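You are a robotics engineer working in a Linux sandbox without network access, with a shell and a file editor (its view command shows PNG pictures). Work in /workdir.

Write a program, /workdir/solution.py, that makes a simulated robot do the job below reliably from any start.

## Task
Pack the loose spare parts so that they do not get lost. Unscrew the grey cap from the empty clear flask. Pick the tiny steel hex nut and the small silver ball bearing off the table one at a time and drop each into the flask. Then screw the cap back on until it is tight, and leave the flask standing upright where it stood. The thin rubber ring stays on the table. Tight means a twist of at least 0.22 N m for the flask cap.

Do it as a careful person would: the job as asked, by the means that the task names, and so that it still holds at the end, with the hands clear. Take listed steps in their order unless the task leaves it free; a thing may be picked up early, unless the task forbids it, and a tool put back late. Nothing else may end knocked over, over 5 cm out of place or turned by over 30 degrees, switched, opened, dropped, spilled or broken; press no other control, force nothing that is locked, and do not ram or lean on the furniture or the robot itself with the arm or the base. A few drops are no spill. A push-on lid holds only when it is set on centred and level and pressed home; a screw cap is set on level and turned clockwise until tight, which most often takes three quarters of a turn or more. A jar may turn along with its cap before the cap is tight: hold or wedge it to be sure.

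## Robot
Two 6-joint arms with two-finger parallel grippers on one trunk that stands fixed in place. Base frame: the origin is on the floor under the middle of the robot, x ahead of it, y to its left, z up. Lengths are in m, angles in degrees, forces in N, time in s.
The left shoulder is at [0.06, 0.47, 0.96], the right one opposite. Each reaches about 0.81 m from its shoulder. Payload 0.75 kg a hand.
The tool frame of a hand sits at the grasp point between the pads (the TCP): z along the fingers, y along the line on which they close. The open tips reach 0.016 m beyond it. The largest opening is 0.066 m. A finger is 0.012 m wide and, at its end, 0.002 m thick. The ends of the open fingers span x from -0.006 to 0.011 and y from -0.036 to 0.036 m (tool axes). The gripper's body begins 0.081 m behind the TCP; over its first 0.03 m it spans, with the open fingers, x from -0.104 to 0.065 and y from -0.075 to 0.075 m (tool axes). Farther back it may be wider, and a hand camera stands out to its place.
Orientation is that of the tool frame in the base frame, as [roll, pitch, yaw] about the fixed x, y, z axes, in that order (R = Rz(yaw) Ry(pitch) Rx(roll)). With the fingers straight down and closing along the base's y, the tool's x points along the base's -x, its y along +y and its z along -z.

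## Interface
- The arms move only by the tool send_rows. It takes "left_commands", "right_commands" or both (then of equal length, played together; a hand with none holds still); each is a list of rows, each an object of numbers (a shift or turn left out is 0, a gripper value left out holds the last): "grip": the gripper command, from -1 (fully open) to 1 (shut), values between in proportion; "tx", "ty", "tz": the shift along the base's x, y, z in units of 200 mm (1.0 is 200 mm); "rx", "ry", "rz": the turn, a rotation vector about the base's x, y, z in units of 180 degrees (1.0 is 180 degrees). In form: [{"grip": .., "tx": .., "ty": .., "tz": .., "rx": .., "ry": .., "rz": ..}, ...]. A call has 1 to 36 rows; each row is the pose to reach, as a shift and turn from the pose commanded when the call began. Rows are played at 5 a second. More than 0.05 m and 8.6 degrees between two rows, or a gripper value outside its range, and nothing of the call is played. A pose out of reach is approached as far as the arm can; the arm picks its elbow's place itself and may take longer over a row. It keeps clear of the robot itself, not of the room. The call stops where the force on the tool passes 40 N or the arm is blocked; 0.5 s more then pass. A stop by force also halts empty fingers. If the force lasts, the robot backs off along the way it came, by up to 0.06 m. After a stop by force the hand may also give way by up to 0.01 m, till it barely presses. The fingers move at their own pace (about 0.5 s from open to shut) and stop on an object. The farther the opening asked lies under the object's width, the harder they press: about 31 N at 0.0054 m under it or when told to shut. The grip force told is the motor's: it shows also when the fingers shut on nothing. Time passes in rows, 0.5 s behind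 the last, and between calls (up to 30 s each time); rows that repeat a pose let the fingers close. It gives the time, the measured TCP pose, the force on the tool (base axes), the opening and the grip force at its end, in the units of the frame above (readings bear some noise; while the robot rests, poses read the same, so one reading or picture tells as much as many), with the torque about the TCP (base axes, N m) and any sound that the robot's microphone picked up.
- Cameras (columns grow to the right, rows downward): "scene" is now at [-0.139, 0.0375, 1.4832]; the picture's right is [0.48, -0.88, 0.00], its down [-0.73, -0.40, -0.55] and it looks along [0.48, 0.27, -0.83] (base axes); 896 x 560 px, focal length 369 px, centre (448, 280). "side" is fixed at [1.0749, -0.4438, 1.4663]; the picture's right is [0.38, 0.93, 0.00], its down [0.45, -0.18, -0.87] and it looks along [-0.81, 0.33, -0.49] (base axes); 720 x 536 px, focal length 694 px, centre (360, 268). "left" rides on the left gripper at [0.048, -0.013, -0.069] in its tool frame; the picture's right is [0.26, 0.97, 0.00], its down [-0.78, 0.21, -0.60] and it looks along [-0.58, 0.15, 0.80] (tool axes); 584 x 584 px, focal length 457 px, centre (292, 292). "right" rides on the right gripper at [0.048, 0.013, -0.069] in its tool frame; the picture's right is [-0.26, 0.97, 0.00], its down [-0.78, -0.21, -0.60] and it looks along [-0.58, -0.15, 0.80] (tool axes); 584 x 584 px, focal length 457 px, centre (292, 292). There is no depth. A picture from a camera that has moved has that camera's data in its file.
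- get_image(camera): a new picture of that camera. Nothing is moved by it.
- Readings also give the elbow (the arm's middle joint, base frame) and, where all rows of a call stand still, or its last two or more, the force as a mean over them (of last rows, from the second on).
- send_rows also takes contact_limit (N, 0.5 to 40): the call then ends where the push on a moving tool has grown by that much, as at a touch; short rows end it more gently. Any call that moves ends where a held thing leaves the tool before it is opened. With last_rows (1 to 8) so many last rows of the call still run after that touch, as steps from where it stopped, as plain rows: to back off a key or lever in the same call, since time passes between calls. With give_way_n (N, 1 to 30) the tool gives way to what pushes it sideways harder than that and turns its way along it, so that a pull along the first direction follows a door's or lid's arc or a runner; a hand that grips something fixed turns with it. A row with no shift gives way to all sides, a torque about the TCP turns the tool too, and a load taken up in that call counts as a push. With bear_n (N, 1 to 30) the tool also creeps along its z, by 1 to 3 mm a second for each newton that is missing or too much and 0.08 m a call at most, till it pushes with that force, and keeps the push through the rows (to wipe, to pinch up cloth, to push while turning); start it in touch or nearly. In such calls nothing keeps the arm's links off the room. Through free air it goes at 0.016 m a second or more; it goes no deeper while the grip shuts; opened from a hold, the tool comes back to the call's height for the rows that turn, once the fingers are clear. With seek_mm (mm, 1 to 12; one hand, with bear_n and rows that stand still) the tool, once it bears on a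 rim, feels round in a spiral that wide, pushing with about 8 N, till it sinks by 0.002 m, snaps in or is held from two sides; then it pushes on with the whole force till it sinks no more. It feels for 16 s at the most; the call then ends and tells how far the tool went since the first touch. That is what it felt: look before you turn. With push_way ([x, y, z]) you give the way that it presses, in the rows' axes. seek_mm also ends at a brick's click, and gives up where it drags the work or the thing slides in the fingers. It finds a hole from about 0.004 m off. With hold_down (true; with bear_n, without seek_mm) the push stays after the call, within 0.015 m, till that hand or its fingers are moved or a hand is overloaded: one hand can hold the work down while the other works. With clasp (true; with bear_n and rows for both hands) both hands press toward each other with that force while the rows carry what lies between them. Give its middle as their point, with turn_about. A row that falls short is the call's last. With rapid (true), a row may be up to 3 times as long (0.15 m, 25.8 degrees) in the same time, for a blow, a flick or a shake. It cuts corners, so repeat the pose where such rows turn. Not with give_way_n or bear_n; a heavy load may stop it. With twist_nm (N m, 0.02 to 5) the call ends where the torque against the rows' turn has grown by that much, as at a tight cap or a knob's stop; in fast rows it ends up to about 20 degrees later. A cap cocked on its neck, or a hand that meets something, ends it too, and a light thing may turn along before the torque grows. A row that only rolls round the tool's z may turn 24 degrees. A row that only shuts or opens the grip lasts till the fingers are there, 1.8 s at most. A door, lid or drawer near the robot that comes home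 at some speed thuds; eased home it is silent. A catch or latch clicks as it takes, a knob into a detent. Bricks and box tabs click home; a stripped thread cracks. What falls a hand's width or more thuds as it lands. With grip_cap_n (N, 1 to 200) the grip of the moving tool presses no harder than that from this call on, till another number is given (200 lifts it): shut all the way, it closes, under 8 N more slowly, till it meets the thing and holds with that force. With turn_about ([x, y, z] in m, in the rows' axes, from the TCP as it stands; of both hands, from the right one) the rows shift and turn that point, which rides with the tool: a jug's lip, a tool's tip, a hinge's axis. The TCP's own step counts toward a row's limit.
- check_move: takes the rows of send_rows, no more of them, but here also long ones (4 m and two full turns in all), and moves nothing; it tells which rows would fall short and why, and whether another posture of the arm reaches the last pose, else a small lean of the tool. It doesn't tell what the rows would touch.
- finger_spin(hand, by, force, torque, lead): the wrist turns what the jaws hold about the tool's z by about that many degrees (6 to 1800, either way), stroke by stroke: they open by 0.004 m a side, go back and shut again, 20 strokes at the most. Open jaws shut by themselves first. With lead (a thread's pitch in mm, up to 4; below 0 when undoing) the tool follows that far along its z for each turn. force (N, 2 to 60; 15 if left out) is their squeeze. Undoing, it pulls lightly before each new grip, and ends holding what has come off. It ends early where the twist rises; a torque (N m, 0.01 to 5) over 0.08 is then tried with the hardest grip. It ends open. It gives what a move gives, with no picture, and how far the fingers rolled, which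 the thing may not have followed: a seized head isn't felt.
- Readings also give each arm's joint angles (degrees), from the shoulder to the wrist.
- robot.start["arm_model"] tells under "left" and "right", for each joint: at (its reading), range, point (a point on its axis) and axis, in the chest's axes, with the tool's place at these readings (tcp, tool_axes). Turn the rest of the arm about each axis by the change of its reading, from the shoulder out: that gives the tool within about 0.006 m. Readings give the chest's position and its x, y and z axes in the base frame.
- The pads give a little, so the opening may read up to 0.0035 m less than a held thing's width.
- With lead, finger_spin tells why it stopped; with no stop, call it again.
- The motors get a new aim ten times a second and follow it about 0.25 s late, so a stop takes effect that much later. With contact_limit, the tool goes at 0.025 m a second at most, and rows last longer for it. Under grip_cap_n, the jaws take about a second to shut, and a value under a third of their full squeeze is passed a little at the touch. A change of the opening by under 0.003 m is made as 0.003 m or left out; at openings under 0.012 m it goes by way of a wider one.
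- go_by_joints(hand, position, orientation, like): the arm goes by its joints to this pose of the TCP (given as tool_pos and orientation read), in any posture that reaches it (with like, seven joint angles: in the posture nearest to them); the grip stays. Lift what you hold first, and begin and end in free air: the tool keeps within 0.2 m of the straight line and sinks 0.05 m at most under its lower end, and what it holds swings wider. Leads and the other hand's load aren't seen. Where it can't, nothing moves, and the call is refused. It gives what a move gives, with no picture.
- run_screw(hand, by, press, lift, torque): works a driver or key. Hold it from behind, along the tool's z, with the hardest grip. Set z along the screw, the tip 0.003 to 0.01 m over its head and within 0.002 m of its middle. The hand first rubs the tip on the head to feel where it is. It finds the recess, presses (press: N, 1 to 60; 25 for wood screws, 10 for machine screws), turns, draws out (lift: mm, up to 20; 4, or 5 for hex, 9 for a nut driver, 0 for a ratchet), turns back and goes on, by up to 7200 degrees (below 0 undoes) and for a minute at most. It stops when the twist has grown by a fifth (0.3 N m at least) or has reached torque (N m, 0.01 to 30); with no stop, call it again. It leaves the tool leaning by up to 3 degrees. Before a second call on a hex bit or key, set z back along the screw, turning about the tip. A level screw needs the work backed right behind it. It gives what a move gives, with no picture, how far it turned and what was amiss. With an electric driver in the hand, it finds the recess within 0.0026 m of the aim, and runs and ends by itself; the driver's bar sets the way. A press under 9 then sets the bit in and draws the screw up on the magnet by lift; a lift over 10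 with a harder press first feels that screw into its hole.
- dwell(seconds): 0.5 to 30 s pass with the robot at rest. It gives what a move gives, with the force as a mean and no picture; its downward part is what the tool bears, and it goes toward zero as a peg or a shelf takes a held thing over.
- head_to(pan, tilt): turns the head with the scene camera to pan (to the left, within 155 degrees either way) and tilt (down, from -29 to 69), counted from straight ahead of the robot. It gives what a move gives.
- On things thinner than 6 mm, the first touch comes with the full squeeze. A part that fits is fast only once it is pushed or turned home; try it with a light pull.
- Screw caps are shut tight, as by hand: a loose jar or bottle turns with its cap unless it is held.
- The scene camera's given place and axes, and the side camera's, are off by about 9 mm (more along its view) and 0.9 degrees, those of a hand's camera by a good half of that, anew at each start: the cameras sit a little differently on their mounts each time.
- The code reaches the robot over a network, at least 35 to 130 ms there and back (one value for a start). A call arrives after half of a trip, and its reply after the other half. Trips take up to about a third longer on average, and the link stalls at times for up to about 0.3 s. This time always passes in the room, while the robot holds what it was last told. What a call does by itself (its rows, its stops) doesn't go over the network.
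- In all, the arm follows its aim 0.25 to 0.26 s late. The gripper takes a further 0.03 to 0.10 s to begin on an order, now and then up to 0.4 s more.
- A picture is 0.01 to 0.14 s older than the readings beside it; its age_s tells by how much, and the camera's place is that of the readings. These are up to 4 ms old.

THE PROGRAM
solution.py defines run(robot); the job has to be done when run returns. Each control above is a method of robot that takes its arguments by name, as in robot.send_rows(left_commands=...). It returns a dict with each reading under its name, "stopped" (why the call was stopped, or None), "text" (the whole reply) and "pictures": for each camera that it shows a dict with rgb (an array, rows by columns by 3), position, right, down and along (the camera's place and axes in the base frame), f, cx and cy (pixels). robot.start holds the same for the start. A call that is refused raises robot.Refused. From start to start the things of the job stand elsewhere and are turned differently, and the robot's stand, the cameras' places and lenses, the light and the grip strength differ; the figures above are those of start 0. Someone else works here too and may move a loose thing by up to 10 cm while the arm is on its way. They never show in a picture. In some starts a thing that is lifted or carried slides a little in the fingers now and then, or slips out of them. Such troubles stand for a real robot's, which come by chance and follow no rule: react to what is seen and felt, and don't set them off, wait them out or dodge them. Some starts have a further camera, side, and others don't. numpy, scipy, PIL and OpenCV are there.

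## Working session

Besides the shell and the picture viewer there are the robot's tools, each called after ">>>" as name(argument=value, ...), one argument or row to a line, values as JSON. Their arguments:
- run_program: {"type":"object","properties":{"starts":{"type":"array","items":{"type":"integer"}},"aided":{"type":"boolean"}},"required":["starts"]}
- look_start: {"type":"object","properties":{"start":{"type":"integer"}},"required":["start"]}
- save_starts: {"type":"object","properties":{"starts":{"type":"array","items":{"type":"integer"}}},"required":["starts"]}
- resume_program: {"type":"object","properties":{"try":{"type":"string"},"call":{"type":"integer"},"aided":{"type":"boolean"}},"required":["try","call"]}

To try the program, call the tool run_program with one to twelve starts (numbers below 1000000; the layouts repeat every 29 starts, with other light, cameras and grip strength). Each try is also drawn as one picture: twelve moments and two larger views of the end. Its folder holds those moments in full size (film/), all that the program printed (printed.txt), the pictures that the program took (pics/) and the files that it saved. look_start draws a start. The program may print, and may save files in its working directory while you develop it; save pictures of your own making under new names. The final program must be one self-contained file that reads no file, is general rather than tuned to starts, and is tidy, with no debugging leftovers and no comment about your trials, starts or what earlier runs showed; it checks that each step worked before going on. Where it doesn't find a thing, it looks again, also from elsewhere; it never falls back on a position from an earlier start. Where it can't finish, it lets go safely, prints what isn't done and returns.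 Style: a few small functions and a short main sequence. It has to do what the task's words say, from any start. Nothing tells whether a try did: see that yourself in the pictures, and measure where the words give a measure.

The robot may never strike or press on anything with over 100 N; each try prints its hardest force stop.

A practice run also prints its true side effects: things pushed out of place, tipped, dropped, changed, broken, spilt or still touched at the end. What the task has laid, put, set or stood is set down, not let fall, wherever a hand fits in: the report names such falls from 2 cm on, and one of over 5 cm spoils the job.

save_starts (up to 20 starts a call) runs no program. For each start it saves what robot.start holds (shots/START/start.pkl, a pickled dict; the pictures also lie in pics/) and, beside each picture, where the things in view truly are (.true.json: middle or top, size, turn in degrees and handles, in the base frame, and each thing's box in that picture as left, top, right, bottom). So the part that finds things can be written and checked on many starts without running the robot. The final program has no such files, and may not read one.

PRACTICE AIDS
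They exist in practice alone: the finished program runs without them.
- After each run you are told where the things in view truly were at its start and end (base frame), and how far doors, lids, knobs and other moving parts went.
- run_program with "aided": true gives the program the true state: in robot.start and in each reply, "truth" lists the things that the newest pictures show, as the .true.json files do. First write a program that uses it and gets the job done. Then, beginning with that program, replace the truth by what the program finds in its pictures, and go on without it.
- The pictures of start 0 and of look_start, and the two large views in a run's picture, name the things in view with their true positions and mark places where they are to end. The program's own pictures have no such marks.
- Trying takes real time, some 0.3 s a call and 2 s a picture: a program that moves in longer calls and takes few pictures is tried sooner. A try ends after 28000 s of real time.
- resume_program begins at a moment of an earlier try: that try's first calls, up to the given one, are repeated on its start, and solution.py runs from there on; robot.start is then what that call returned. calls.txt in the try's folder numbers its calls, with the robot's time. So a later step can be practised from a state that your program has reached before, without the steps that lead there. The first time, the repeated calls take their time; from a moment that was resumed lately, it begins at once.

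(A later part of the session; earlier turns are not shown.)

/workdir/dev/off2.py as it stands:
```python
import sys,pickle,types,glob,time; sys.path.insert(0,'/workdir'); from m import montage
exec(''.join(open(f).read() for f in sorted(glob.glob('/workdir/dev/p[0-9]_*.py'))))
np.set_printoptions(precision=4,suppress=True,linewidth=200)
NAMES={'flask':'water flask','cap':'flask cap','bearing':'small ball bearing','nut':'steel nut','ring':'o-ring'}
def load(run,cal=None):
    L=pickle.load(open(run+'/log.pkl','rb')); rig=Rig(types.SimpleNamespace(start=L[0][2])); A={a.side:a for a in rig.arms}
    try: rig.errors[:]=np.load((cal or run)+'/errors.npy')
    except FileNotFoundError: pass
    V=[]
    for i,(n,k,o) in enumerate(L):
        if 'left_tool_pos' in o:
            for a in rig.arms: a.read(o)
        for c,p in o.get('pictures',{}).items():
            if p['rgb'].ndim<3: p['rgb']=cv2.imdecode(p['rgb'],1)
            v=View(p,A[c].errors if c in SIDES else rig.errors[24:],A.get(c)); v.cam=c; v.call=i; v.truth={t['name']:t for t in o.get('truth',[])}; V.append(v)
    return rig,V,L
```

View /workdir/held.png

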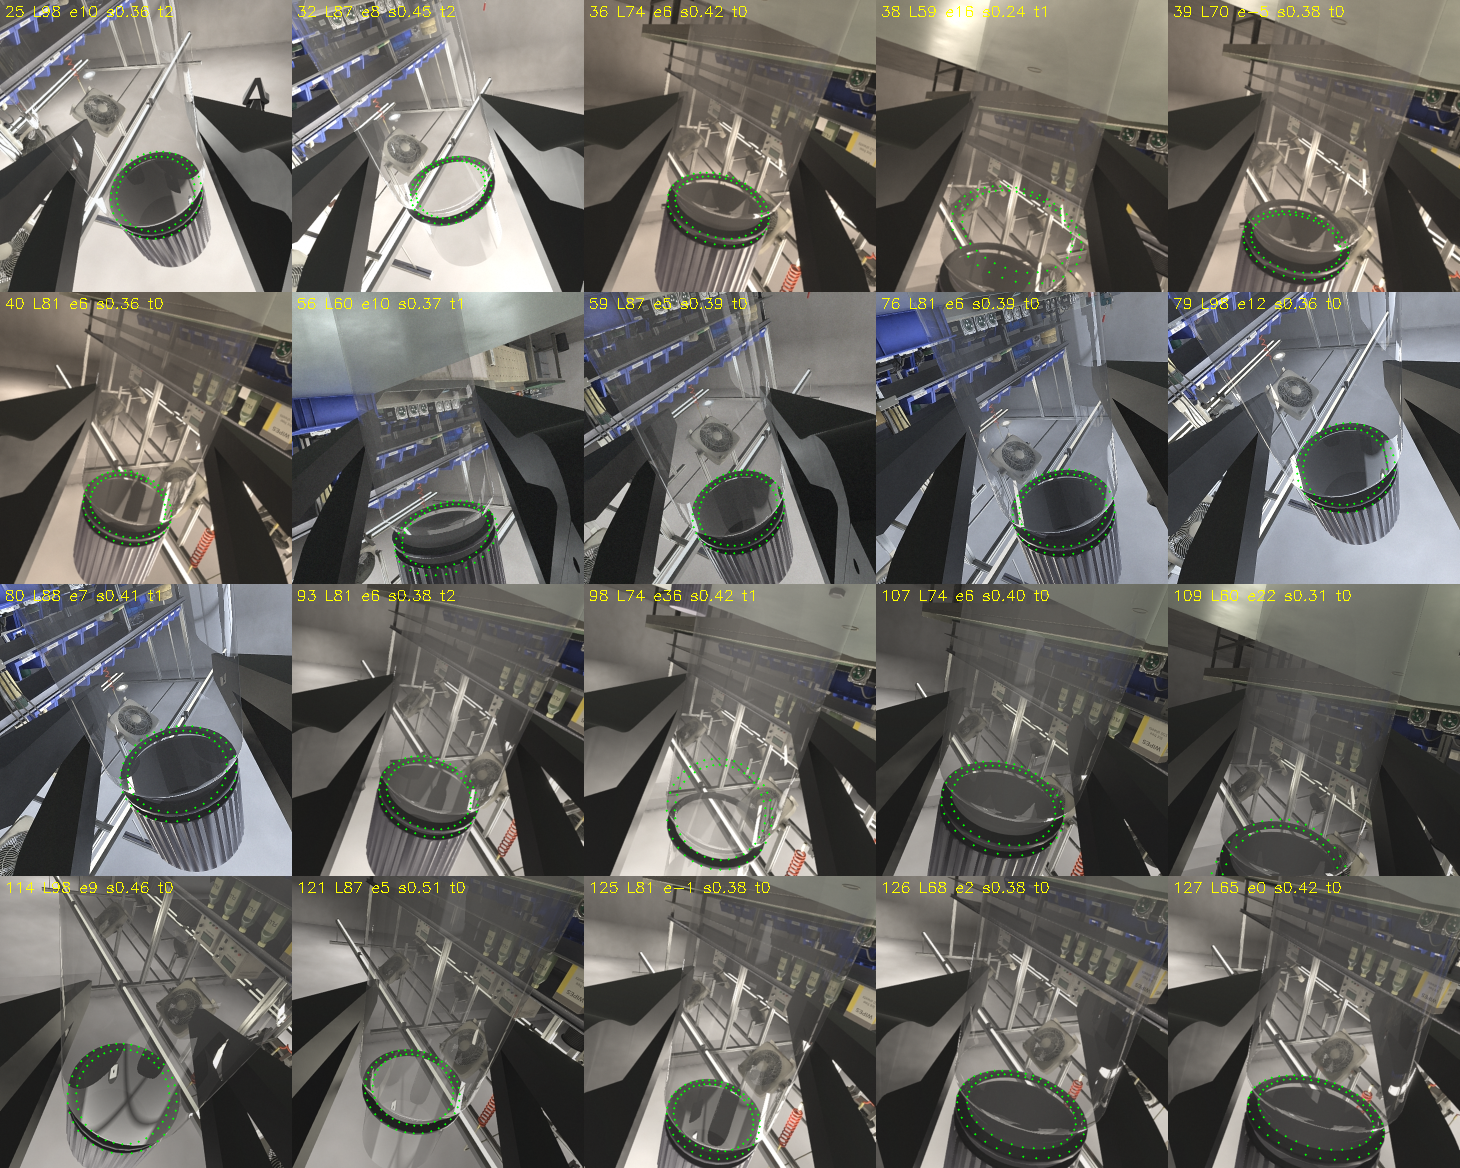

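```bash
cd /workdir && ls && ls dev && cat build.sh && cat dev/t35.py && cat dev/mkheld.py
```

```text
__pycache__
an1.py
brief.sh
build.sh
chk2903.png
chk5827.png
chk707.png
chk707b.png
chk_end.png
chk_last.png
dev
held.pkl
held.png
m.py
pics
runs
s2918.png
shots
solution.py
start0
sum.sh
v
__pycache__
ba.py
ba2.py
ba3.py
ba4.py
cal.py
cal2.py
chk.py
crops.py
design.py
fr.py
fr2.py
kin.py
metric.py
mkheld.py
mkobs.py
motion.py
off.py
off2.py
p1_motion.py
p2_vision.py
p3_cal.py
p4_bench.py
p5_job.py
pics.py
sub.py
t1.py
t10.py
t11.py
t12.py
t13.py
t14.py
t15.py
t16.py
t17.py
t18.py
t19.py
t2.py
t20.py
t21.py
t22.py
t23.py
t24.py
t25.py
t26.py
t27.py
t28.py
t29.py
t3.py
t30.py
t31.py
t32.py
t33.py
t34.py
t35.py
t4.py
t5.py
t6.py
t7.py
t8.py
t9.py
tracks.py
trailer.py
util.py
vision.py
x1.py
x2.py
x3.py
x4.py
x5.py
x6.py
#!/bin/sh
# ./build.sh [final | extra.py]
cd /workdir
if [ "$1" = final ]; then cat dev/p[0-9]_*.py > solution.py; else cat dev/p[0-9]_*.py dev/trailer.py $1 > solution.py; fi
python3 -m py_compile solution.py && wc -l solution.py
exec(open('dev/off2.py').read())
D=pickle.load(open('held.pkl','rb'))
def mk(d):
    v=View.__new__(View); v.rgb=d['rgb']; v.grey=cv2.cvtColor(v.rgb,cv2.COLOR_RGB2GRAY); v.f=d['f']; v.centre=d['centre']; v.mount=lambda:d['mount']; return v
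def collar(view,T=.0015,R=(0.0189,0.022),dl=.0005,soft=.25,blur=1.5):
    light=np.log(cv2.GaussianBlur(np.float32(view.grey),(0,0),blur)+10)
    middles=np.float32(np.stack(np.meshgrid(np.arange(-.06,-.01,.001),[0],np.arange(-.032,.016,.001)),-1).reshape(-1,1,3))
    a=np.linspace(0,2*np.pi,40,endpoint=False)[:,None]; cam=[np.float32(c) for c in view.mount()]; fits=[]
    for lean in np.radians(np.arange(50,111,2.5)):
        up,ahead=np.array([-np.sin(lean),0,-np.cos(lean)]),np.array([-np.cos(lean),0,np.sin(lean)])
        out=np.cos(a)*ahead+np.sin(a)*[0,1,0]; score=0
        for r,way in zip(R,(-1,1)):
            lights=[]
            for gap in dl,-dl:
                px=np.float32(view.project(middles+np.float32(out*(r+way*gap)-up*way*T*np.sign(np.cos(a))),cam))
                lights.append(cv2.remap(light,px,None,cv2.INTER_LINEAR,borderMode=cv2.BORDER_REPLICATE))
            score=score+np.tanh((lights[0]-lights[1])/soft).mean(axis=1)/2
        fits.append((score.max(),lean,middles[score.argmax(),0]))
    return max(fits,key=lambda f:f[0]),fits
def draw(v,lean,m):
    im=v.rgb[...,::-1].copy(); a=np.linspace(0,2*np.pi,40)[:,None]; up,ahead=np.array([-np.sin(lean),0,-np.cos(lean)]),np.array([-np.cos(lean),0,np.sin(lean)])
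    for r in .0189,.022:
        for px in v.project(m+r*(np.cos(a)*ahead+np.sin(a)*[0,1,0]),v.mount()): cv2.circle(im,tuple(np.int32(px).tolist()),2,(0,255,0),-1)
    return im
if __name__=='__main__':
    E=[];ims=[];lab=[];t=time.time()
    for k,d in enumerate(D):
        v=mk(d); (s,lean,m),fits=collar(v); e=np.degrees(lean-d['lean']); E.append((np.degrees(d['lean']),e,s,d['tilt']))
        if abs(e)>5 or k>=len(D)-3: ims.append(draw(v,lean,m)); lab.append('%d L%.0f e%.0f s%.2f t%d'%(k,np.degrees(d['lean']),e,s,d['tilt']))
    E=np.array(E); print('time',(time.time()-t)/len(D),'bad',len(ims))
    for lo in range(55,100,8): m=(E[:,0]>=lo)&(E[:,0]<lo+8); print(lo,m.sum(),'err',np.percentile(E[m,1],[0,10,50,90,100]).round(1),'score',np.percentile(E[m,2],[0,10,50]).round(2),'tilt max',E[m,3].max())
    montage(ims[-20:],'held.png',5,.5,lab[-20:])
exec(open('dev/off2.py').read())
import json
D=[]
for run in sorted(glob.glob('runs/04[89]_start*')):
    rig,V,L=load(run); P=[l.split() for l in open(run+'/log.txt') if 'PIC' in l]
    for k,l in enumerate(P):
        if '048' in run and k%4: continue
        v=[v for v in V if v.call==int(l[0])][0]; p,rot=v.arm.pose(v.q)
        D.append(dict(rgb=v.rgb,f=v.f,centre=v.centre,mount=v.mount(),lean=np.arccos(-rot[2,2]),tilt=int(l[l.index('tilt')+1]),run=run,call=v.call,width=2*v.fingers[0][0][1],p=p,rot=rot))
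rig,V,L=load('runs/041_start5827'); a=rig.arms[0]; v0=[v for v in V if v.cam=='left'][3]
for r,lean in ('042',81),('045',68),('043',65):
    f=sorted(glob.glob(f'runs/{r}_start5827/pics/*_left.png'))[-1]
    D.append(dict(rgb=cv2.imread(f)[...,::-1].copy(),f=v0.f,centre=v0.centre,mount=v0.mount(),lean=np.radians(lean),tilt=0,run=r,call=0,width=.041,p=None,rot=None))
pickle.dump(D,open('held.pkl','wb')); print(len(D))
```

```bash
cd /workdir && cat dev/p1_motion.py dev/p2*.py
```

```text
"""Packs a hex nut and a ball bearing into a screw-capped flask.

One arm holds the flask from the side while the other works the cap from above. The joints are
soft and read a few degrees off, so the arms first calibrate themselves from their own pictures,
and each grasp is steered by the camera of the hand that makes it. Lengths in m, angles in rad.
"""
import contextlib
import itertools
from collections import namedtuple

import cv2
import numpy as np
from scipy.spatial.transform import Rotation

UP = np.array([0.0, 0.0, 1.0])
SIDES = ("left", "right")
JOINTS = [0, 1, 3, 4, 5, 6]   # the third entry of a joint reading is a dummy
FULL_OPEN = 0.066
PARK = np.radians([0, -25, 100, 0, 105, 0])
SURVEY = np.radians([[9, -24, 119, 19, 46, 27], [37, 11, 73, 9, 47, 113], [69, -11, 94, 8, 77, 39],
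                     [57, -30, 99, -3, 106, 50], [58, -14, 108, -51, 101, -22], [54, -16, 101, -22, 112, -34],
                     [60, 19, 48, -17, 92, 12], [43, -19, 84, 19, 108, 20], [18, -15, 83, 45, 109, 38],
                     [15, 6, 79, 24, 108, 33]])

# The hand in its tool frame: spheres (x, y, z, radius) that cover it, the corners of a finger
# (y counted from its inner face), and the leading corners of both open fingers.
HAND = np.array([[0.004, 0.034, 0.007, 0.009], [0.003, 0.04, -0.015, 0.014], [0, 0.046, -0.045, 0.024],
                 [0, 0.055, -0.085, 0.033], [0, 0, -0.1, 0.05], [0.045, 0, -0.09, 0.03], [-0.055, 0, -0.11, 0.035],
                 [-0.095, 0, -0.11, 0.04], [0, 0, -0.15, 0.05]])
HAND = np.r_[HAND, HAND[:4] * [1, -1, 1, 1]]
FINGER = np.array([[0.0087, 0, 0.016], [0.0087, 0.002, 0.016], [0, 0, 0.016],
                   [0.022, 0, -0.05], [0.022, 0.03, -0.05], [-0.022, 0, -0.05], [-0.022, 0.03, -0.05]])
TIPS = np.array([[0.0086, -0.033, 0.016], [0.0086, 0.033, 0.016]])

# A thing is known by the radii of its round edges, at a level over its foot, and by bare table around it.
Thing = namedtuple("Thing", "name width height level rings alone")
FLASK = Thing("flask", 0.048, 0.177, 0.1395, (0.0189, 0.022), False)
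CAP = Thing("cap", 0.044, 0.036, 0.036, (0.0218,), False)
BEARING = Thing("bearing", 0.028, 0.008, 0.0085, (0.0052, 0.008, 0.0116, 0.014), False)
NUT = Thing("nut", 0.011, 0.005, 0.005, (0.0052,), True)
RING = Thing("ring", 0.022, 0.002, 0.002, (0.01,), True)
TABLE = 0.8     # about the height of the table top; each thing's own foot is measured
RIM = 0.174     # height of the flask's mouth
SEAT = 0.141    # height of the tight cap's foot

# How a thing is taken: at what height over its foot, by what point of the tool, with what opening, and
# how far back along the fingers the hand stops to look.
Grasp = namedtuple("Grasp", "height point opening backs")
GRASPS = {FLASK: Grasp(0.087, np.array([0.0025, 0, 0.004]), FULL_OPEN, (0.1, 0.055)),
          CAP: Grasp(0.0, np.array([0, 0, 0.025]), FULL_OPEN, (0.07, 0.038)),
          BEARING: Grasp(0.0, np.array([0.0055, 0, 0.016]), 0.048, (0.12, 0.025)),
          NUT: Grasp(0.0, np.array([0.0055, 0, 0.014]), 0.03, (0.12, 0.025))}
SIDEWAYS = np.radians(81)   # lean of the hand that holds the flask
WOUND = np.radians(160)     # yaw of the hand that is ready for a full stroke of the cap
STROKE = np.radians(166)    # the wrist turns this far to either side
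BENT = np.radians(50)       # with a straighter elbow, the joints' friction reads as a great force
FIRM = 0.3                  # N m of twist that count as tight, with a margin for the wrist's friction
ASIDES = 0.0014 * np.array([[0, 0, 0], [0, 0, 0], [1, 0, 0], [-1, 0, 0], [0, 1, 0], [0, -1, 0]])
LEANS = np.radians([0, 10, 20, 30, 40, 50, 60])
YAWS = np.radians([0, 30, -30, 60, -60, 90, -90, 120, -120, 155, -155])


class Trouble(Exception):
    """A step did not work."""


def unit(v):
    return np.asarray(v, float) / np.linalg.norm(v)


def apart(a, b):
    """Distance as seen from above."""
    return np.linalg.norm(np.asarray(a)[..., :2] - np.asarray(b)[..., :2], axis=-1)


def turn(vector):
    """Rotation matrix of a rotation vector."""
    return cv2.Rodrigues(np.asarray(vector, float))[0]


def turn_vector(matrix):
    return Rotation.from_matrix(matrix).as_rotvec()


# ---------------------------------------------------------------- arms

class Arm:
    """Kinematics and motion of one arm. Its poses are true ones: readings plus calibrated offsets."""

    def __init__(self, rig, side, errors):
        model, chest = rig.robot.start["arm_model"][side], np.array(rig.robot.start["chest position"])
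        self.rig, self.side = rig, side
        self.errors = errors      # joint offsets (6), camera shift (3) and turn (3)
        self.lead = np.zeros(6)   # how far the command stands ahead of each joint
        self.load = None          # the thing in its fingers,
        self.point = self.lean = None   # the point of the tool where that sits, and the lean it was taken with
        self.at = np.radians(model["at"])[JOINTS]
        self.axes = np.array([unit(model["axis"][j]) for j in JOINTS])
        self.points = np.array(model["point"])[JOINTS] + chest
        self.limits = np.radians(model["range"])[JOINTS].T
        self.tcp = np.array(model["tcp"]) + chest
        self.frame = Rotation.from_matrix(np.transpose(model["tool_axes"])).as_matrix()
        self.shoulder = self.points[1]
        self.sense = np.sign(self.axes[5] @ self.frame[:, 2])   # the last joint's way that turns a cap shut
        self.read(rig.robot.start)

    def chain(self, q):
        """Tool pose for these joint angles, with the joints' axes and points."""
        rot, shift, axes, points = np.eye(3), np.zeros(3), [], []
        for axis, point, angle in zip(self.axes, self.points, q - self.at):
            axes.append(rot @ axis)
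            points.append(rot @ point + shift)
            step = turn(axis * angle)
            shift, rot = shift + rot @ (point - step @ point), rot @ step
        return rot @ self.tcp + shift, rot @ self.frame, np.array(axes), np.array(points)

    def invert(self, p, rot, q):
        """Joint angles near q whose chain gives this pose, or None."""
        for _ in range(30):
            p0, rot0, axes, points = self.chain(q)
            miss = np.r_[p - p0, turn_vector(rot @ rot0.T)]
            if np.abs(miss).max() < 2e-5:
                return q
            jac = np.hstack([np.cross(axes, p0 - points), axes]).T
            step = np.linalg.solve(jac.T @ jac + 1e-5 * np.eye(6), jac.T @ miss)
            q = np.clip(q + step * min(1, 0.3 / np.abs(step).max()), self.limits[0] - 0.1, self.limits[1] + 0.1)
        return None

    def read(self, reply):
        rough = np.radians(reply[self.side + "_joint angles"])[JOINTS]
        rot = Rotation.from_euler("xyz", reply[self.side + "_orientation"], degrees=True).as_matrix()
        fine = self.invert(np.array(reply[self.side + "_tool_pos"]), rot, rough)
        self.q = fine if fine is not None and np.abs(fine - rough).max() < 0.004 else rough
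        self.width = reply[self.side + "_grip_width"]
        self.force = np.array(reply[self.side + "_wrist_force"])
        self.twist = float(np.dot(reply[self.side + "_wrist_torque"], rot[:, 2]))

    def pose(self, q=None):
        return self.chain((self.q if q is None else q) + self.errors[:6])[:2]

    def spheres(self, q):
        """Middles and radii of spheres that cover hand and forearm."""
        p, rot, _, points = self.chain(q + self.errors[:6])
        return np.r_[p + HAND[:, :3] @ rot.T, np.linspace(points[4], points[2], 6)], np.r_[HAND[:, 3], [0.045] * 6]

    def solve(self, p, rot, seed):
        """Joint readings at which the tool truly has this pose, or None if it is out of easy reach."""
        true = self.invert(p, rot, seed + self.errors[:6])
        if true is None:
            return None
        q = true - self.errors[:6]
        return q if np.all((q > self.limits[0] + 0.05) & (q < self.limits[1] - 0.05)) and q[2] > 0.5 else None

    def posture(self, target, point, lean, yaw):
        """Joint readings that bring a point of the tool to the target, or None.

        The fingers point down, then lean toward the heading of the target from the shoulder plus the yaw."""
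        heading = np.arctan2(*(target - self.shoulder)[1::-1])
        rot = turn(UP * (heading + yaw)) @ turn([0, np.pi - lean, 0])
        seed = np.array([heading * self.axes[0, 2], 0.2, 1.3, 0, 1.3 - lean * 1.2, -self.sense * yaw])
        return self.solve(target - rot @ point, rot, seed)

    def levers(self, q):
        """Lever of the arm's weight about each joint."""
        p, _, axes, points = self.chain(q)
        return -np.cross(axes, (p + points[4]) / 2 - points)[:, 2]

    def friction(self, q):
        """How far the command leads each joint while it slides."""
        return np.radians([0.15, 0.25 + 1.7 * abs(self.levers(q)[1]), 0.35, 0.13, 0.22, 0.13])

    def aim(self, q):
        """The command that carries the arm's weight at q."""
        return q - np.radians([0, 2.8, 1.5, 0, 0, 0]) * self.levers(q)

    def steps(self, start, end, pace):
        """Joint angles on the straight way from start to end that lie at most a row apart."""
        poses = [self.chain(q)[:2] for q in np.linspace(start, end, 5)]
        size = max(max(np.linalg.norm(a[0] - b[0]) / 0.04, np.linalg.norm(turn_vector(a[1] @ b[1].T)) / 0.135)
                   for a, b in zip(poses, poses[1:]))
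        return list(np.linspace(start, end, 2 + int(4 * size / pace))[1:])

    def follow(self, path, opening=None, rest=1, pace=1.0, **limits):
        """Moves through these joint readings, leading each joint by its friction. Tells if a limit ended the move."""
        lead, last, aims = self.lead, self.q, [self.aim(self.q) + self.lead]
        for q in path:
            way = np.sign(q - last) * (np.abs(q - last) > 5e-4)
            lead, last = np.where(way == 0, lead, way * np.maximum(self.friction(q), way * lead)), q
            aims += self.steps(aims[-1], self.aim(q) + lead, pace)
        poses = [self.chain(aim)[:2] for aim in aims + aims[-1:] * rest]
        for first in range(0, len(poses) - 1, 36):
            (p0, rot0), *ahead = poses[first:first + 37]
            moves = [np.r_[(p - p0) / 0.2, turn_vector(rot @ rot0.T) / np.pi] for p, rot in ahead]
            rows = [dict(zip(("tx", "ty", "tz", "rx", "ry", "rz"), move.tolist())) for move in moves]
            if opening is not None:
                rows[0]["grip"] = 1 - 2 * min(opening / FULL_OPEN, 1)
            stopped = self.rig.call("send_rows", **{self.side + "_commands": rows}, **limits)["stopped"]
            if stopped:
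                self.lead = np.zeros(6)
                if not limits:
                    raise Trouble(f"the {self.side} arm was {stopped}")
                return True
        stuck = self.friction(self.q) * 1.15 + np.radians(0.12)
        self.lead = np.clip(aims[-1] - self.aim(self.q), -stuck, stuck)
        return False

    def line(self, p, rot=None, step=0.012, **options):
        """Moves the tool along a straight line, by about this step a row."""
        p0, rot0 = self.pose()
        change = np.zeros(3) if rot is None else turn_vector(rot @ rot0.T)
        count = 1 + int(max(np.linalg.norm(p - p0) / step, np.linalg.norm(change) / 0.09))
        path = [self.q]
        for part in np.arange(1, count + 1) / count:
            path.append(self.solve(p0 + part * (p - p0), turn(part * change) @ rot0, path[-1]))
            if path[-1] is None:
                raise Trouble(f"the {self.side} arm does not reach {np.round(p, 3)}")
        return self.follow(path[1:], **options)

    def settle(self, p, rot, within=0.001):
        """Corrects what friction left of a move, with as few joints as will do."""
        least = np.radians([0.06, 0.3, 0.2, 0.15, 0.35, 0.3])
        weight = np.r_[1 / within, 1 / within, 400, 50, 50, 30]
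        for _ in range(6):
            p0, rot0, axes, points = self.chain(self.q + self.errors[:6])
            miss = np.r_[p - p0, turn_vector(rot @ rot0.T)] * weight
            if max(np.hypot(*miss[:2]), abs(miss[2]), np.hypot(*miss[3:5])) < 1:
                return
            jac = np.hstack([np.cross(axes, p0 - points), axes]).T * weight[:, None]
            options = []
            for used in list(itertools.product((0, 1), repeat=6))[1:]:
                step = np.linalg.lstsq(jac * used, miss, rcond=None)[0]
                step = np.sign(step) * np.maximum(np.abs(step), least) * used
                options.append((np.sum((miss - jac @ step) ** 2) + np.sum((jac * least * used / 2) ** 2), step))
            self.follow([self.q + min(options, key=lambda option: option[0])[1]], rest=0)

    def grip(self, opening):
        """Opens or shuts the fingers. A stop halts them, but it also eases the arm, so they get a second go."""
        try:
            self.follow([self.q], opening, rest=4)
        except Trouble:
            self.follow([self.q], opening, rest=4)


class Rig:
    """The robot with its calibration."""

    def __init__(self, robot):
        self.robot = robot
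        self.errors = np.zeros(30)   # of the left arm (12), the right arm (12) and the scene camera (6)
        self.arms = [Arm(self, side, self.errors[12 * i:12 * i + 12]) for i, side in enumerate(SIDES)]

    def call(self, name, **arguments):
        try:
            reply = getattr(self.robot, name)(**arguments)
        except self.robot.Refused as refusal:
            raise Trouble(f"{name} was refused: {refusal}") from refusal
        for arm in self.arms:
            arm.read(reply)
        return reply

    def other(self, arm):
        return self.arms[arm is self.arms[0]]

    def look(self, arm=None):
        """A new picture of a hand's camera, or of the scene camera."""
        camera = arm.side if arm else "scene"
        return View(self.robot.get_image(camera=camera)["pictures"][camera], arm.errors if arm else self.errors[24:], arm)

    def survey(self, count):
        """Pictures of the table from all sides, from well above all that stands on it; each count has other sides."""
        shift = [0, -9, 7][count % 3]
        self.call("head_to", pan=shift, tilt=45)
        views = [self.look()]
        for arm in self.arms:
            for q in SURVEY:
                arm.follow([q + np.radians([shift, 0, 0, 0, 0, 0])], rest=2)
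                views.append(self.look(arm))
            arm.follow([PARK])
        return views


# ---------------------------------------------------------------- pictures

class Grid:
    """A square of points on a level plane."""

    def __init__(self, middle, reach, step):
        self.middle, self.step, self.count = np.array(middle, float), step, 2 * int(reach / step) + 1
        self.corner = self.middle - np.array([1, 1, 0]) * step * (self.count // 2)
        rows, columns = np.indices((self.count, self.count))
        self.points = np.float32(self.corner + step * np.dstack([columns, rows, 0 * rows]))

    def sample(self, image, points):
        cells = np.clip(np.rint((points - self.corner) / self.step), 0, self.count - 1).astype(int)
        return image[cells[..., 1], cells[..., 0]]


class View:
    """A picture and the pose of its camera, which follows the calibration."""

    def __init__(self, picture, errors, arm=None):
        self.rgb, self.f, self.errors, self.arm = picture["rgb"], picture["f"], errors, arm
        self.grey = cv2.cvtColor(self.rgb, cv2.COLOR_RGB2GRAY)
        self.centre = np.array([picture["cx"], picture["cy"]]) - 0.5
        self.place = np.array(picture["position"])
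        self.axes = Rotation.from_matrix(np.transpose([picture[k] for k in ("right", "down", "along")])).as_matrix()
        self.fingers, self.things = [], []   # outlines that hide part of the picture, in the tool's and the base's frame
        if arm:
            self.q = arm.q
            p, rot = arm.chain(arm.q)[:2]
            self.place, self.axes = rot.T @ (self.place - p), rot.T @ self.axes
            self.fingers = [(FINGER + [0, arm.width / 2, 0]) * [1, side, 1] for side in (1, -1)]

    def mount(self):
        """The camera's pose on what carries it."""
        return self.place + self.errors[-6:-3], turn(self.errors[-3:]) @ self.axes

    def pose(self):
        place, axes = self.mount()
        p, rot = self.arm.pose(self.q) if self.arm else (np.zeros(3), np.eye(3))
        return p + rot @ place, rot @ axes

    def project(self, points, camera):
        seen = (points - camera[0]) @ camera[1]
        return seen[..., :2] / np.maximum(seen[..., 2:], 1e-3) * self.f + self.centre

    def clear(self, margin):
        """The part of the picture that is not hidden."""
        mask = np.ones(self.grey.shape, np.uint8)
        for outlines, camera in (self.fingers, self.mount()), (self.things, self.pose()):
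            for outline in outlines:
                cv2.fillConvexPoly(mask, cv2.convexHull(np.int32(self.project(outline, camera))), 0)
        return cv2.erode(mask, np.ones((2 * margin + 1,) * 2))

    def overlook(self, thing, spot):
        """Leaves out of account what the thing at this spot covers."""
        angles = np.linspace(0, 2 * np.pi, 12)
        foot = spot + thing.width / 2 * np.c_[np.cos(angles), np.sin(angles), 0 * angles]
        self.things.append(np.r_[foot, foot + UP * thing.height])

    def flatten(self, image, grid, height=0.0):
        """The image as seen from straight above, were all it shows at this height over the grid."""
        p, rot = self.pose()
        lens = np.array([[self.f, 0, self.centre[0]], [0, self.f, self.centre[1]], [0, 0, 1]])
        warp = lens @ rot.T @ np.c_[[grid.step, 0, 0], [0, grid.step, 0], grid.corner + UP * height - p]
        flat = cv2.warpPerspective(np.float32(image), warp, (grid.count,) * 2, flags=cv2.INTER_LINEAR | cv2.WARP_INVERSE_MAP)
        cells = np.arange(grid.count, dtype=np.float32)
        return flat * (cells * float(warp[2, 0]) + cells[:, None] * float(warp[2, 1]) > -warp[2, 2])

    def edges(self, grid, height):
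        """Flattened edges as complex numbers (twice their direction, a strength up to 1), and where they count."""
        pixels = float(grid.step * self.f / np.linalg.norm(grid.middle + UP * height - self.pose()[0]))
        smooth = cv2.GaussianBlur(np.float32(self.rgb), (0, 0), 0.6 * max(1, pixels))
        red, green, blue = cv2.split(np.log(smooth + 0.12 * float(self.grey.mean())))
        total, power = 0, 0
        for channel in (red + green + blue) / 3, 4 * ((red + blue) / 2 - green):
            flat = cv2.GaussianBlur(self.flatten(channel, grid, height), (0, 0), 0.7)
            jump = (cv2.Sobel(flat, -1, 1, 0) + 1j * cv2.Sobel(flat, -1, 0, 1)) * 0.3 * abs(1 + 1.2j / pixels)
            total, power = total + jump * jump, power + jump.real ** 2 + jump.imag ** 2
        seen = cv2.erode(self.flatten(self.clear(6), grid, height), np.ones((7, 7))) > 0.99
        return total / (power + 0.12 ** 2) * seen, seen


def spread(image, kernel):
    return cv2.filter2D(np.float32(image), -1, np.float32(kernel / np.abs(kernel).sum()), borderType=cv2.BORDER_CONSTANT)


def likeness(view, thing, grid):
    """How much of the thing's round edges shows for each grid point it might stand on, and how much of them could."""
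    ray = view.pose()[0] - grid.middle
    foot = complex(*ray[:2]) / ray[2] * thing.height if thing.alone and grid.step < 0.001 else 1e-9
    half = int((thing.rings[-1] + 0.012 + abs(foot)) / grid.step)
    y, x = np.mgrid[-half:half + 1, -half:half + 1] * grid.step
    top = x + 1j * y
    outline = top - foot * np.clip((top / foot).real, 0, 1)   # close by, the side of a lone thing shows as well
    ring = sum(np.exp(2j * np.angle(way) - ((np.abs(way) - r) / max(0.0005, 0.7 * grid.step)) ** 2) / r
               for r in thing.rings for way in (top, outline))
    edges, seen = view.edges(grid, thing.level)
    score = (spread(edges.real, ring.real) + spread(edges.imag, ring.imag)) * 2 / np.pi
    if thing.alone:
        score -= spread(np.abs(edges), np.abs(np.abs(outline) - thing.rings[-1] - 0.007) < 0.004)
    return score, spread(seen, np.abs(ring))


def search(views, thing, grid, allowed=True):
    """The grid point where the thing most likely stands, and how like it that looks."""
    total, weights = 0, 0.3
    for view in views:
        score, seen = likeness(view, thing, grid)
        away = grid.points - np.float32(view.pose()[0])
        sharp = np.minimum(1, 0.4 ** 2 / np.einsum("ijk,ijk->ij", away, away)) * (seen > 0.8)
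        total, weights = total + sharp * cv2.dilate(score, disc(5)), weights + sharp
    total = cv2.GaussianBlur(total / weights, (0, 0), 1.2) * allowed
    return np.float64(grid.points[np.unravel_index(total.argmax(), total.shape)]), total.max()


def pinpoint(view, thing, guess):
    """Where exactly the thing stands, and how like it that looks. Its size in the picture tells its depth."""
    ray = view.pose()[0] - guess - UP * thing.level
    scores, points = [], []
    for rise in np.linspace(-0.009, 0.009, 13):
        grid = Grid(guess + ray / ray[2] * rise, thing.rings[-1] + 0.018, 0.0004)
        near = apart(grid.points, grid.middle) < 0.006
        scores.append(likeness(view, thing, grid)[0][near] - 0.03 * (rise / 0.006) ** 2)
        points.append(grid.points[near])
    scores, points = np.concatenate(scores), np.concatenate(points)
    best = scores.argmax()
    weights = np.maximum(scores - 0.85 * scores[best], 1e-9) ** 2 * (np.linalg.norm(points - points[best], axis=1) < 0.007)
    return weights @ points / weights.sum(), scores[best]


def askew(view, spot, closing):
    """Angle from the closing direction to the nearest one across the nut's corners, where the pads hold it best."""
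    grid = Grid(spot, 0.015, 0.0003)
    edges = view.edges(grid, NUT.level)[0][apart(grid.points, spot) < 0.0075]
    return np.angle(-np.sum(edges ** 3) / complex(*closing[:2]) ** 6) / 6


def darkening(before, after, spot, part):
    """By how much a patch of the part's size has darkened on the flask's floor between two pictures."""
    grid = Grid(spot + UP * 0.006, 0.05, 0.001)
    ratio = np.log((before.flatten(before.grey, grid) + 10) / (after.flatten(after.grey, grid) + 10))
    ratio = cv2.GaussianBlur(ratio - np.median(ratio), (0, 0), part.width / 5 / grid.step)
    return ratio[apart(grid.points, spot) < 0.023 - part.width / 2].max()


def largest(mask):
    """The largest connected part of a mask."""
    labels = cv2.connectedComponents(np.uint8(mask))[1]
    return labels == 1 + np.argmax(np.bincount(labels.ravel(), minlength=2)[1:])


def disc(size):
    return cv2.getStructuringElement(cv2.MORPH_ELLIPSE, (size, size))


def bare_table(view, grid):
    """Which grid points lie on the bare table top: the largest bright and even area in the picture."""
    bright = np.log(cv2.GaussianBlur(np.float32(view.rgb.min(axis=2)), (0, 0), 1) + 10)
    even = cv2.morphologyEx(bright, cv2.MORPH_GRADIENT, disc(3)) < 0.12
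    flat = view.flatten(bright * even, grid)
    bare = largest(cv2.morphologyEx(np.uint8(flat > np.percentile(flat, 85) - 0.7), cv2.MORPH_OPEN, disc(11)))
    return cv2.morphologyEx(np.uint8(bare), cv2.MORPH_CLOSE, disc(25))
```

```bash
cd /workdir && cat dev/p3*.py dev/p4*.py
```

```text
# ---------------------------------------------------------------- calibration

def fingertips(view, brightest):
    """Pixels of the fingers' leading corners in a picture where only the fingers are dark."""
    corners = []
    for tip in TIPS:
        guess, beyond = view.project(np.array([tip, tip + [0.001, -0.01 * tip[1], 0.001]]), view.mount())
        left, top = np.maximum(np.int32(guess) - 70, 0)
        patch = cv2.resize(np.float32(brightest[top:top + 140, left:left + 140]), None, fx=4, fy=4)
        dark = np.argwhere(largest(patch < np.percentile(patch, [3, 60]).mean()))[:, ::-1] / 4 - 0.375 + [left, top]
        along = dark @ unit(beyond - guess)
        corners.append(dark[along > along.max() - 1].mean(axis=0))
    return np.array(corners)


def features(view):
    """Rays to the picture's distinct spots, in the camera's axes, their descriptors and their sizes."""
    points, codes = cv2.SIFT_create(2500, contrastThreshold=0.01).detectAndCompute(view.grey, view.clear(12))
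    if len(points) < 2:
        return np.ones((2, 3)), np.zeros((2, 128)), np.ones(2)
    rays = np.c_[(np.array([point.pt for point in points]) - 0.25 - view.centre) / view.f, np.ones(len(points))]
    rays /= np.linalg.norm(rays, axis=1, keepdims=True)
    return rays, np.sqrt(codes / codes.sum(axis=1, keepdims=True)), np.array([point.size for point in points])


def skew(a, b, base):
    """Angle by which rays a and b, from two places that lie base apart, fail to meet."""
    return np.sum(np.cross(a, b) * base, axis=-1) / np.sqrt(np.sum(np.cross(a, base) ** 2 + np.cross(b, base) ** 2, axis=-1))


def matches(views):
    """Spots seen in two pictures: the numbers of both views, the rays of both and the spots' sizes."""
    found, pairs = [features(view) for view in views], []
    for i, j in itertools.combinations(range(len(views)), 2):
        (p, rot), (p2, rot2) = views[i].pose(), views[j].pose()
        unlike = 1 - found[i][1] @ found[j][1].T
        mate, two = unlike.argmin(axis=1), np.partition(unlike, 1, axis=1)[:, :2]
        a, b, size = found[i][0], found[j][0][mate], np.hypot(found[i][2], found[j][2][mate])
        good = (two[:, 0] < np.minimum(0.64 * two[:, 1], 0.18)) & (unlike.argmin(axis=0)[mate] == np.arange(len(mate)))
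        good = np.flatnonzero(good & (np.abs(skew(a @ rot.T, b @ rot2.T, p2 - p)) < 0.12))
        if len(good) >= 10:
            flat = [rays[good, :2] / rays[good, 2:] for rays in (a, b)]
            fits = cv2.findEssentialMat(*flat, np.eye(3), cv2.RANSAC, 0.999, 0.002)[1]
            if fits is not None and fits.sum() >= 10:
                pairs += [(i, j, a[k], b[k], size[k]) for k in good[fits.ravel() > 0][::1 + fits.sum() // 60]]
    if len(pairs) < 100:
        raise Trouble("the pictures have too little in common to calibrate the arms")
    return [np.array(column) for column in zip(*pairs)]


def calibrate(rig, views):
    """Finds the joint offsets and camera mounts with which all pictures agree."""
    hands = [[view for view in views if view.arm is arm] for arm in rig.arms]
    tips = [(own[0], fingertips(own[0], np.max([view.grey for view in own], axis=0))) for own in hands]
    i, j, a, b, size = matches(views)
    usual = np.r_[np.tile([0.02, 0.008, 0.008, 0.05, 0.04, 0.04] + [0.004] * 3 + [0.008] * 3, 2), [0.01] * 3, [0.015] * 3]

    def misses(errors):
        rig.errors[:] = errors
        places, axes = map(np.array, zip(*[view.pose() for view in views]))
        rays = skew(np.einsum("nij,nj->ni", axes[i], a), np.einsum("nij,nj->ni", axes[j], b), places[j] - places[i])
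        corners = np.ravel([view.project(TIPS, view.mount()) - seen for view, seen in tips])
        return np.r_[rays * views[-1].f / (1 + 0.15 * size), corners / 4]

    errors, trust = np.zeros(30), np.r_[np.ones(len(i)), [8] * 8]
    for scale in 20, 20, 8, 8, 3, 3, 1.5, 1, 1, 0.7, 0.5, 0.5:
        miss = misses(errors)
        weight = trust / (1 + (miss / scale) ** 2) / scale
        jac = np.transpose([misses(errors + nudge) - miss for nudge in 1e-6 * np.eye(30)]) / 1e-6
        system = np.r_[jac * weight[:, None], np.diag(1 / usual)]
        errors -= np.linalg.lstsq(system, np.r_[miss * weight, errors / usual], rcond=None)[0]
    if np.median(np.abs(misses(errors))) > 0.6:
        raise Trouble("the arms could not be calibrated")


# ---------------------------------------------------------------- the table and the ways over it

def outside(value, low, high=np.inf):
    return np.maximum(np.maximum(low - value, value - high), 0)


class Bench:
    """Where the things stand, and where the arms have room."""

    def __init__(self, rig):
        self.rig, self.spots, self.packed, self.home = rig, {}, set(), None
        self.capped, self.unsure, self.surveys = True, True, 0
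        self.grid = Grid([0.55, 0, TABLE], 0.65, 0.005)
        self.margin = None   # distance from the edge of the bare top
        self.stored = np.ones(self.grid.points.shape[:2])   # and from the bins on it

    def survey(self):
        """Finds all things anew. The first survey also calibrates the arms and maps the table."""
        views, self.surveys = self.rig.survey(self.surveys), self.surveys + 1
        if self.margin is None:
            calibrate(self.rig, views)
            bare, ahead = bare_table(views[0], self.grid), self.grid.points[..., 0]
            self.margin, self.stored = (cv2.distanceTransform(mask, cv2.DIST_L2, 5) * self.grid.step
                                        for mask in (bare, bare | (ahead < ahead[bare > 0].min() + 0.2)))
        self.find(views)
        self.unsure = False

    def find(self, views):
        """Notes where the things stand. The cap is on the flask if it shows better there than on the table."""
        grid = Grid([0.55, 0, TABLE], 0.42, 0.0012)
        allowed = self.grid.sample(cv2.dilate(self.margin, disc(9)), grid.points) > 0
        spot, score = search(views, CAP, Grid(grid.middle + UP * SEAT, 0.42, grid.step), allowed)
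        self.spots, self.capped = {}, score > max(search(views, CAP, grid, allowed)[1], 0.35 if self.capped else 0.5)
        if self.capped:
            self.note(CAP, spot)
        for thing, least in (FLASK, 0.24), (CAP, 0.4), (BEARING, 0.42), (RING, 0.25), (NUT, 0.05):
            if thing not in self.spots and thing not in self.packed:
                spot, score = search(views, thing, grid, allowed)
                if score > least:
                    self.note(thing, spot)
                    allowed = allowed & (apart(grid.points, spot) > thing.width / 2)
            if thing is CAP and CAP in self.spots:
                for view in views:
                    view.overlook(CAP, self.spots[CAP])

    def note(self, thing, spot):
        if self.capped and thing in (FLASK, CAP):
            self.spots[FLASK] = spot - UP * SEAT * (thing is CAP)
            self.spots[CAP] = self.spots[FLASK] + UP * SEAT
        else:
            self.spots[thing] = spot

    def spot(self, thing):
        """The middle of the thing's foot."""
        if thing not in self.spots:
            raise Trouble(f"the {thing.name} was not found")
        return self.spots[thing]

    def sight(self, arm, thing):
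        """Measures a thing's place anew with the hand's camera."""
        view, grid = self.rig.look(arm), Grid(self.spot(thing), 0.06, 0.0008)
        if thing is NUT and CAP in self.spots:
            view.overlook(CAP, self.spots[CAP])
        spot, score = pinpoint(view, thing, search([view], thing, grid, apart(grid.points, grid.middle) < 0.018)[0])
        if score < {BEARING: 0.42, CAP: 0.25, FLASK: 0.15, NUT: 0.1}[thing]:   # the nut may stand on its edge
            raise Trouble(f"the {thing.name} is not where it was")
        self.note(thing, spot)
        return view

    def clearance(self, arm, q, ignored=()):
        """The least gap between the arm and the things, the bins, the table or the other arm."""
        middles, radii = arm.spheres(q)
        other = self.rig.other(arm)
        others, sizes = other.spheres(other.q)
        over = middles[:, 2] - TABLE
        gaps = [(np.linalg.norm(middles[:, None] - others, axis=2) - sizes).min(axis=1) + 0.02,
                np.hypot(self.grid.sample(self.stored, middles) + 0.01, outside(over, 0, 0.13)),
                np.where(radii > 0.025, over + 0.01, 1)]
        for thing, spot in self.spots.items():
            if thing not in ignored:
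                gaps.append(np.hypot(outside(apart(middles, spot), 0, thing.width / 2),
                                     outside(middles[:, 2], 0, spot[2] + thing.height)))
        return (np.min(gaps, axis=0) - radii).min()

    def plan(self, thing, spot, arms, leans=LEANS, yaws=YAWS, backs=None, ignored=()):
        """The arm, lean and yaw that have the most room to take or leave the thing at this spot."""
        grasp, options = GRASPS[thing], []
        for arm, lean, yaw in itertools.product(arms, leans, yaws):
            if abs(yaw) * lean < 0.6:
                path = [arm.posture(spot + UP * grasp.height, grasp.point + UP * back, lean, yaw)
                        for back in (*(backs or grasp.backs), -0.005)]
                if all(q is not None and q[2] > 0.6 and q[4] > 0.15 for q in path):
                    room = min(0.03, *(self.clearance(arm, q, (thing, *ignored)) for q in path))
                    stretch = max(outside(q[2], BENT) for q in path)
                    if room > 0:
                        options.append((room - 0.012 * lean - 0.002 * abs(yaw) - 0.04 * stretch, arm, lean, yaw))
        if not options:
            raise Trouble(f"no hand has room for the {thing.name} at {np.round(spot, 2)}")
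        return max(options, key=lambda option: option[0])[1:]

    def travel(self, arm, goal, opening=None):
        """Moves the arm to these joint readings, high over all things."""
        def raised(q):
            for _ in range(40):
                middles, radii = arm.spheres(q)
                if min(middles[:, 2] - radii) > TABLE + 0.22 and self.clearance(arm, q) > 0.03:
                    break
                q = q + [0, -0.015, 0.01 * (q[2] < BENT), 0, 0, 0]
            return q
        for pace in 1, 0.8, 0.6:   # rows can stall where the wrist passes through straight
            arm.follow([*map(raised, np.linspace(arm.q, goal, 6)), goal], opening, rest=2, pace=pace)
            if np.abs(arm.q - goal).max() < 0.12:
                return
        raise Trouble(f"the {arm.side} arm does not get where it is sent")

    def crowding(self, thing, room):
        """For each grid point, by how much the thing would stand too near the table's edge or the other things."""
        gaps = [apart(self.grid.points, spot) + (other is RING) * room / 2
                for other, spot in self.spots.items() if other is not thing and not (self.capped and other is CAP)]
        return 5 * outside(self.margin, 0.07) + sum(outside(gap, room) + 4 * outside(gap, room / 2) for gap in gaps)

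    def station(self, reach):
        """The arm that is to hold the flask, and a roomy place for it within this reach of the other arm."""
        points, options = self.grid.points, []
        for holder in self.rig.arms:
            worker = self.rig.other(holder).shoulder
            cost = apart(points, self.spot(FLASK)) + 4 * self.crowding(FLASK, 0.14)
            cost += 9 * outside(apart(points, worker), 0.3, reach) + 5 * outside(apart(points, holder.shoulder), 0.52, 0.68)
            for span in [apart(spot, holder.shoulder) for spot in (self.spot(FLASK), self.home) if spot is not None]:
                cost += 20 * outside(span, 0.5) + 80 * outside(span, 0, 0.76)
            if CAP in self.spots and not self.capped:
                cost += 20 * outside(apart(self.spot(CAP), worker), 0, 0.55)
            options.append((cost.min(), holder, np.float64(points.reshape(-1, 3)[cost.argmin()])))
        return min(options, key=lambda option: option[0])[1:]

    def cap_place(self, arm):
        """A spot for the cap within easy reach of the arm, with room around it."""
        points, other = self.grid.points, self.rig.other(arm)
        cost = (0.3 * apart(points, arm.pose()[0]) + self.crowding(CAP, 0.16) + outside(self.margin, 0.12)
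                + 3 * outside(apart(points, arm.shoulder), 0.3, 0.46) + outside(apart(points, other.pose()[0]), 0.16))
        return np.r_[points.reshape(-1, 3)[cost.argmin()][:2], self.spot(FLASK)[2]]
```

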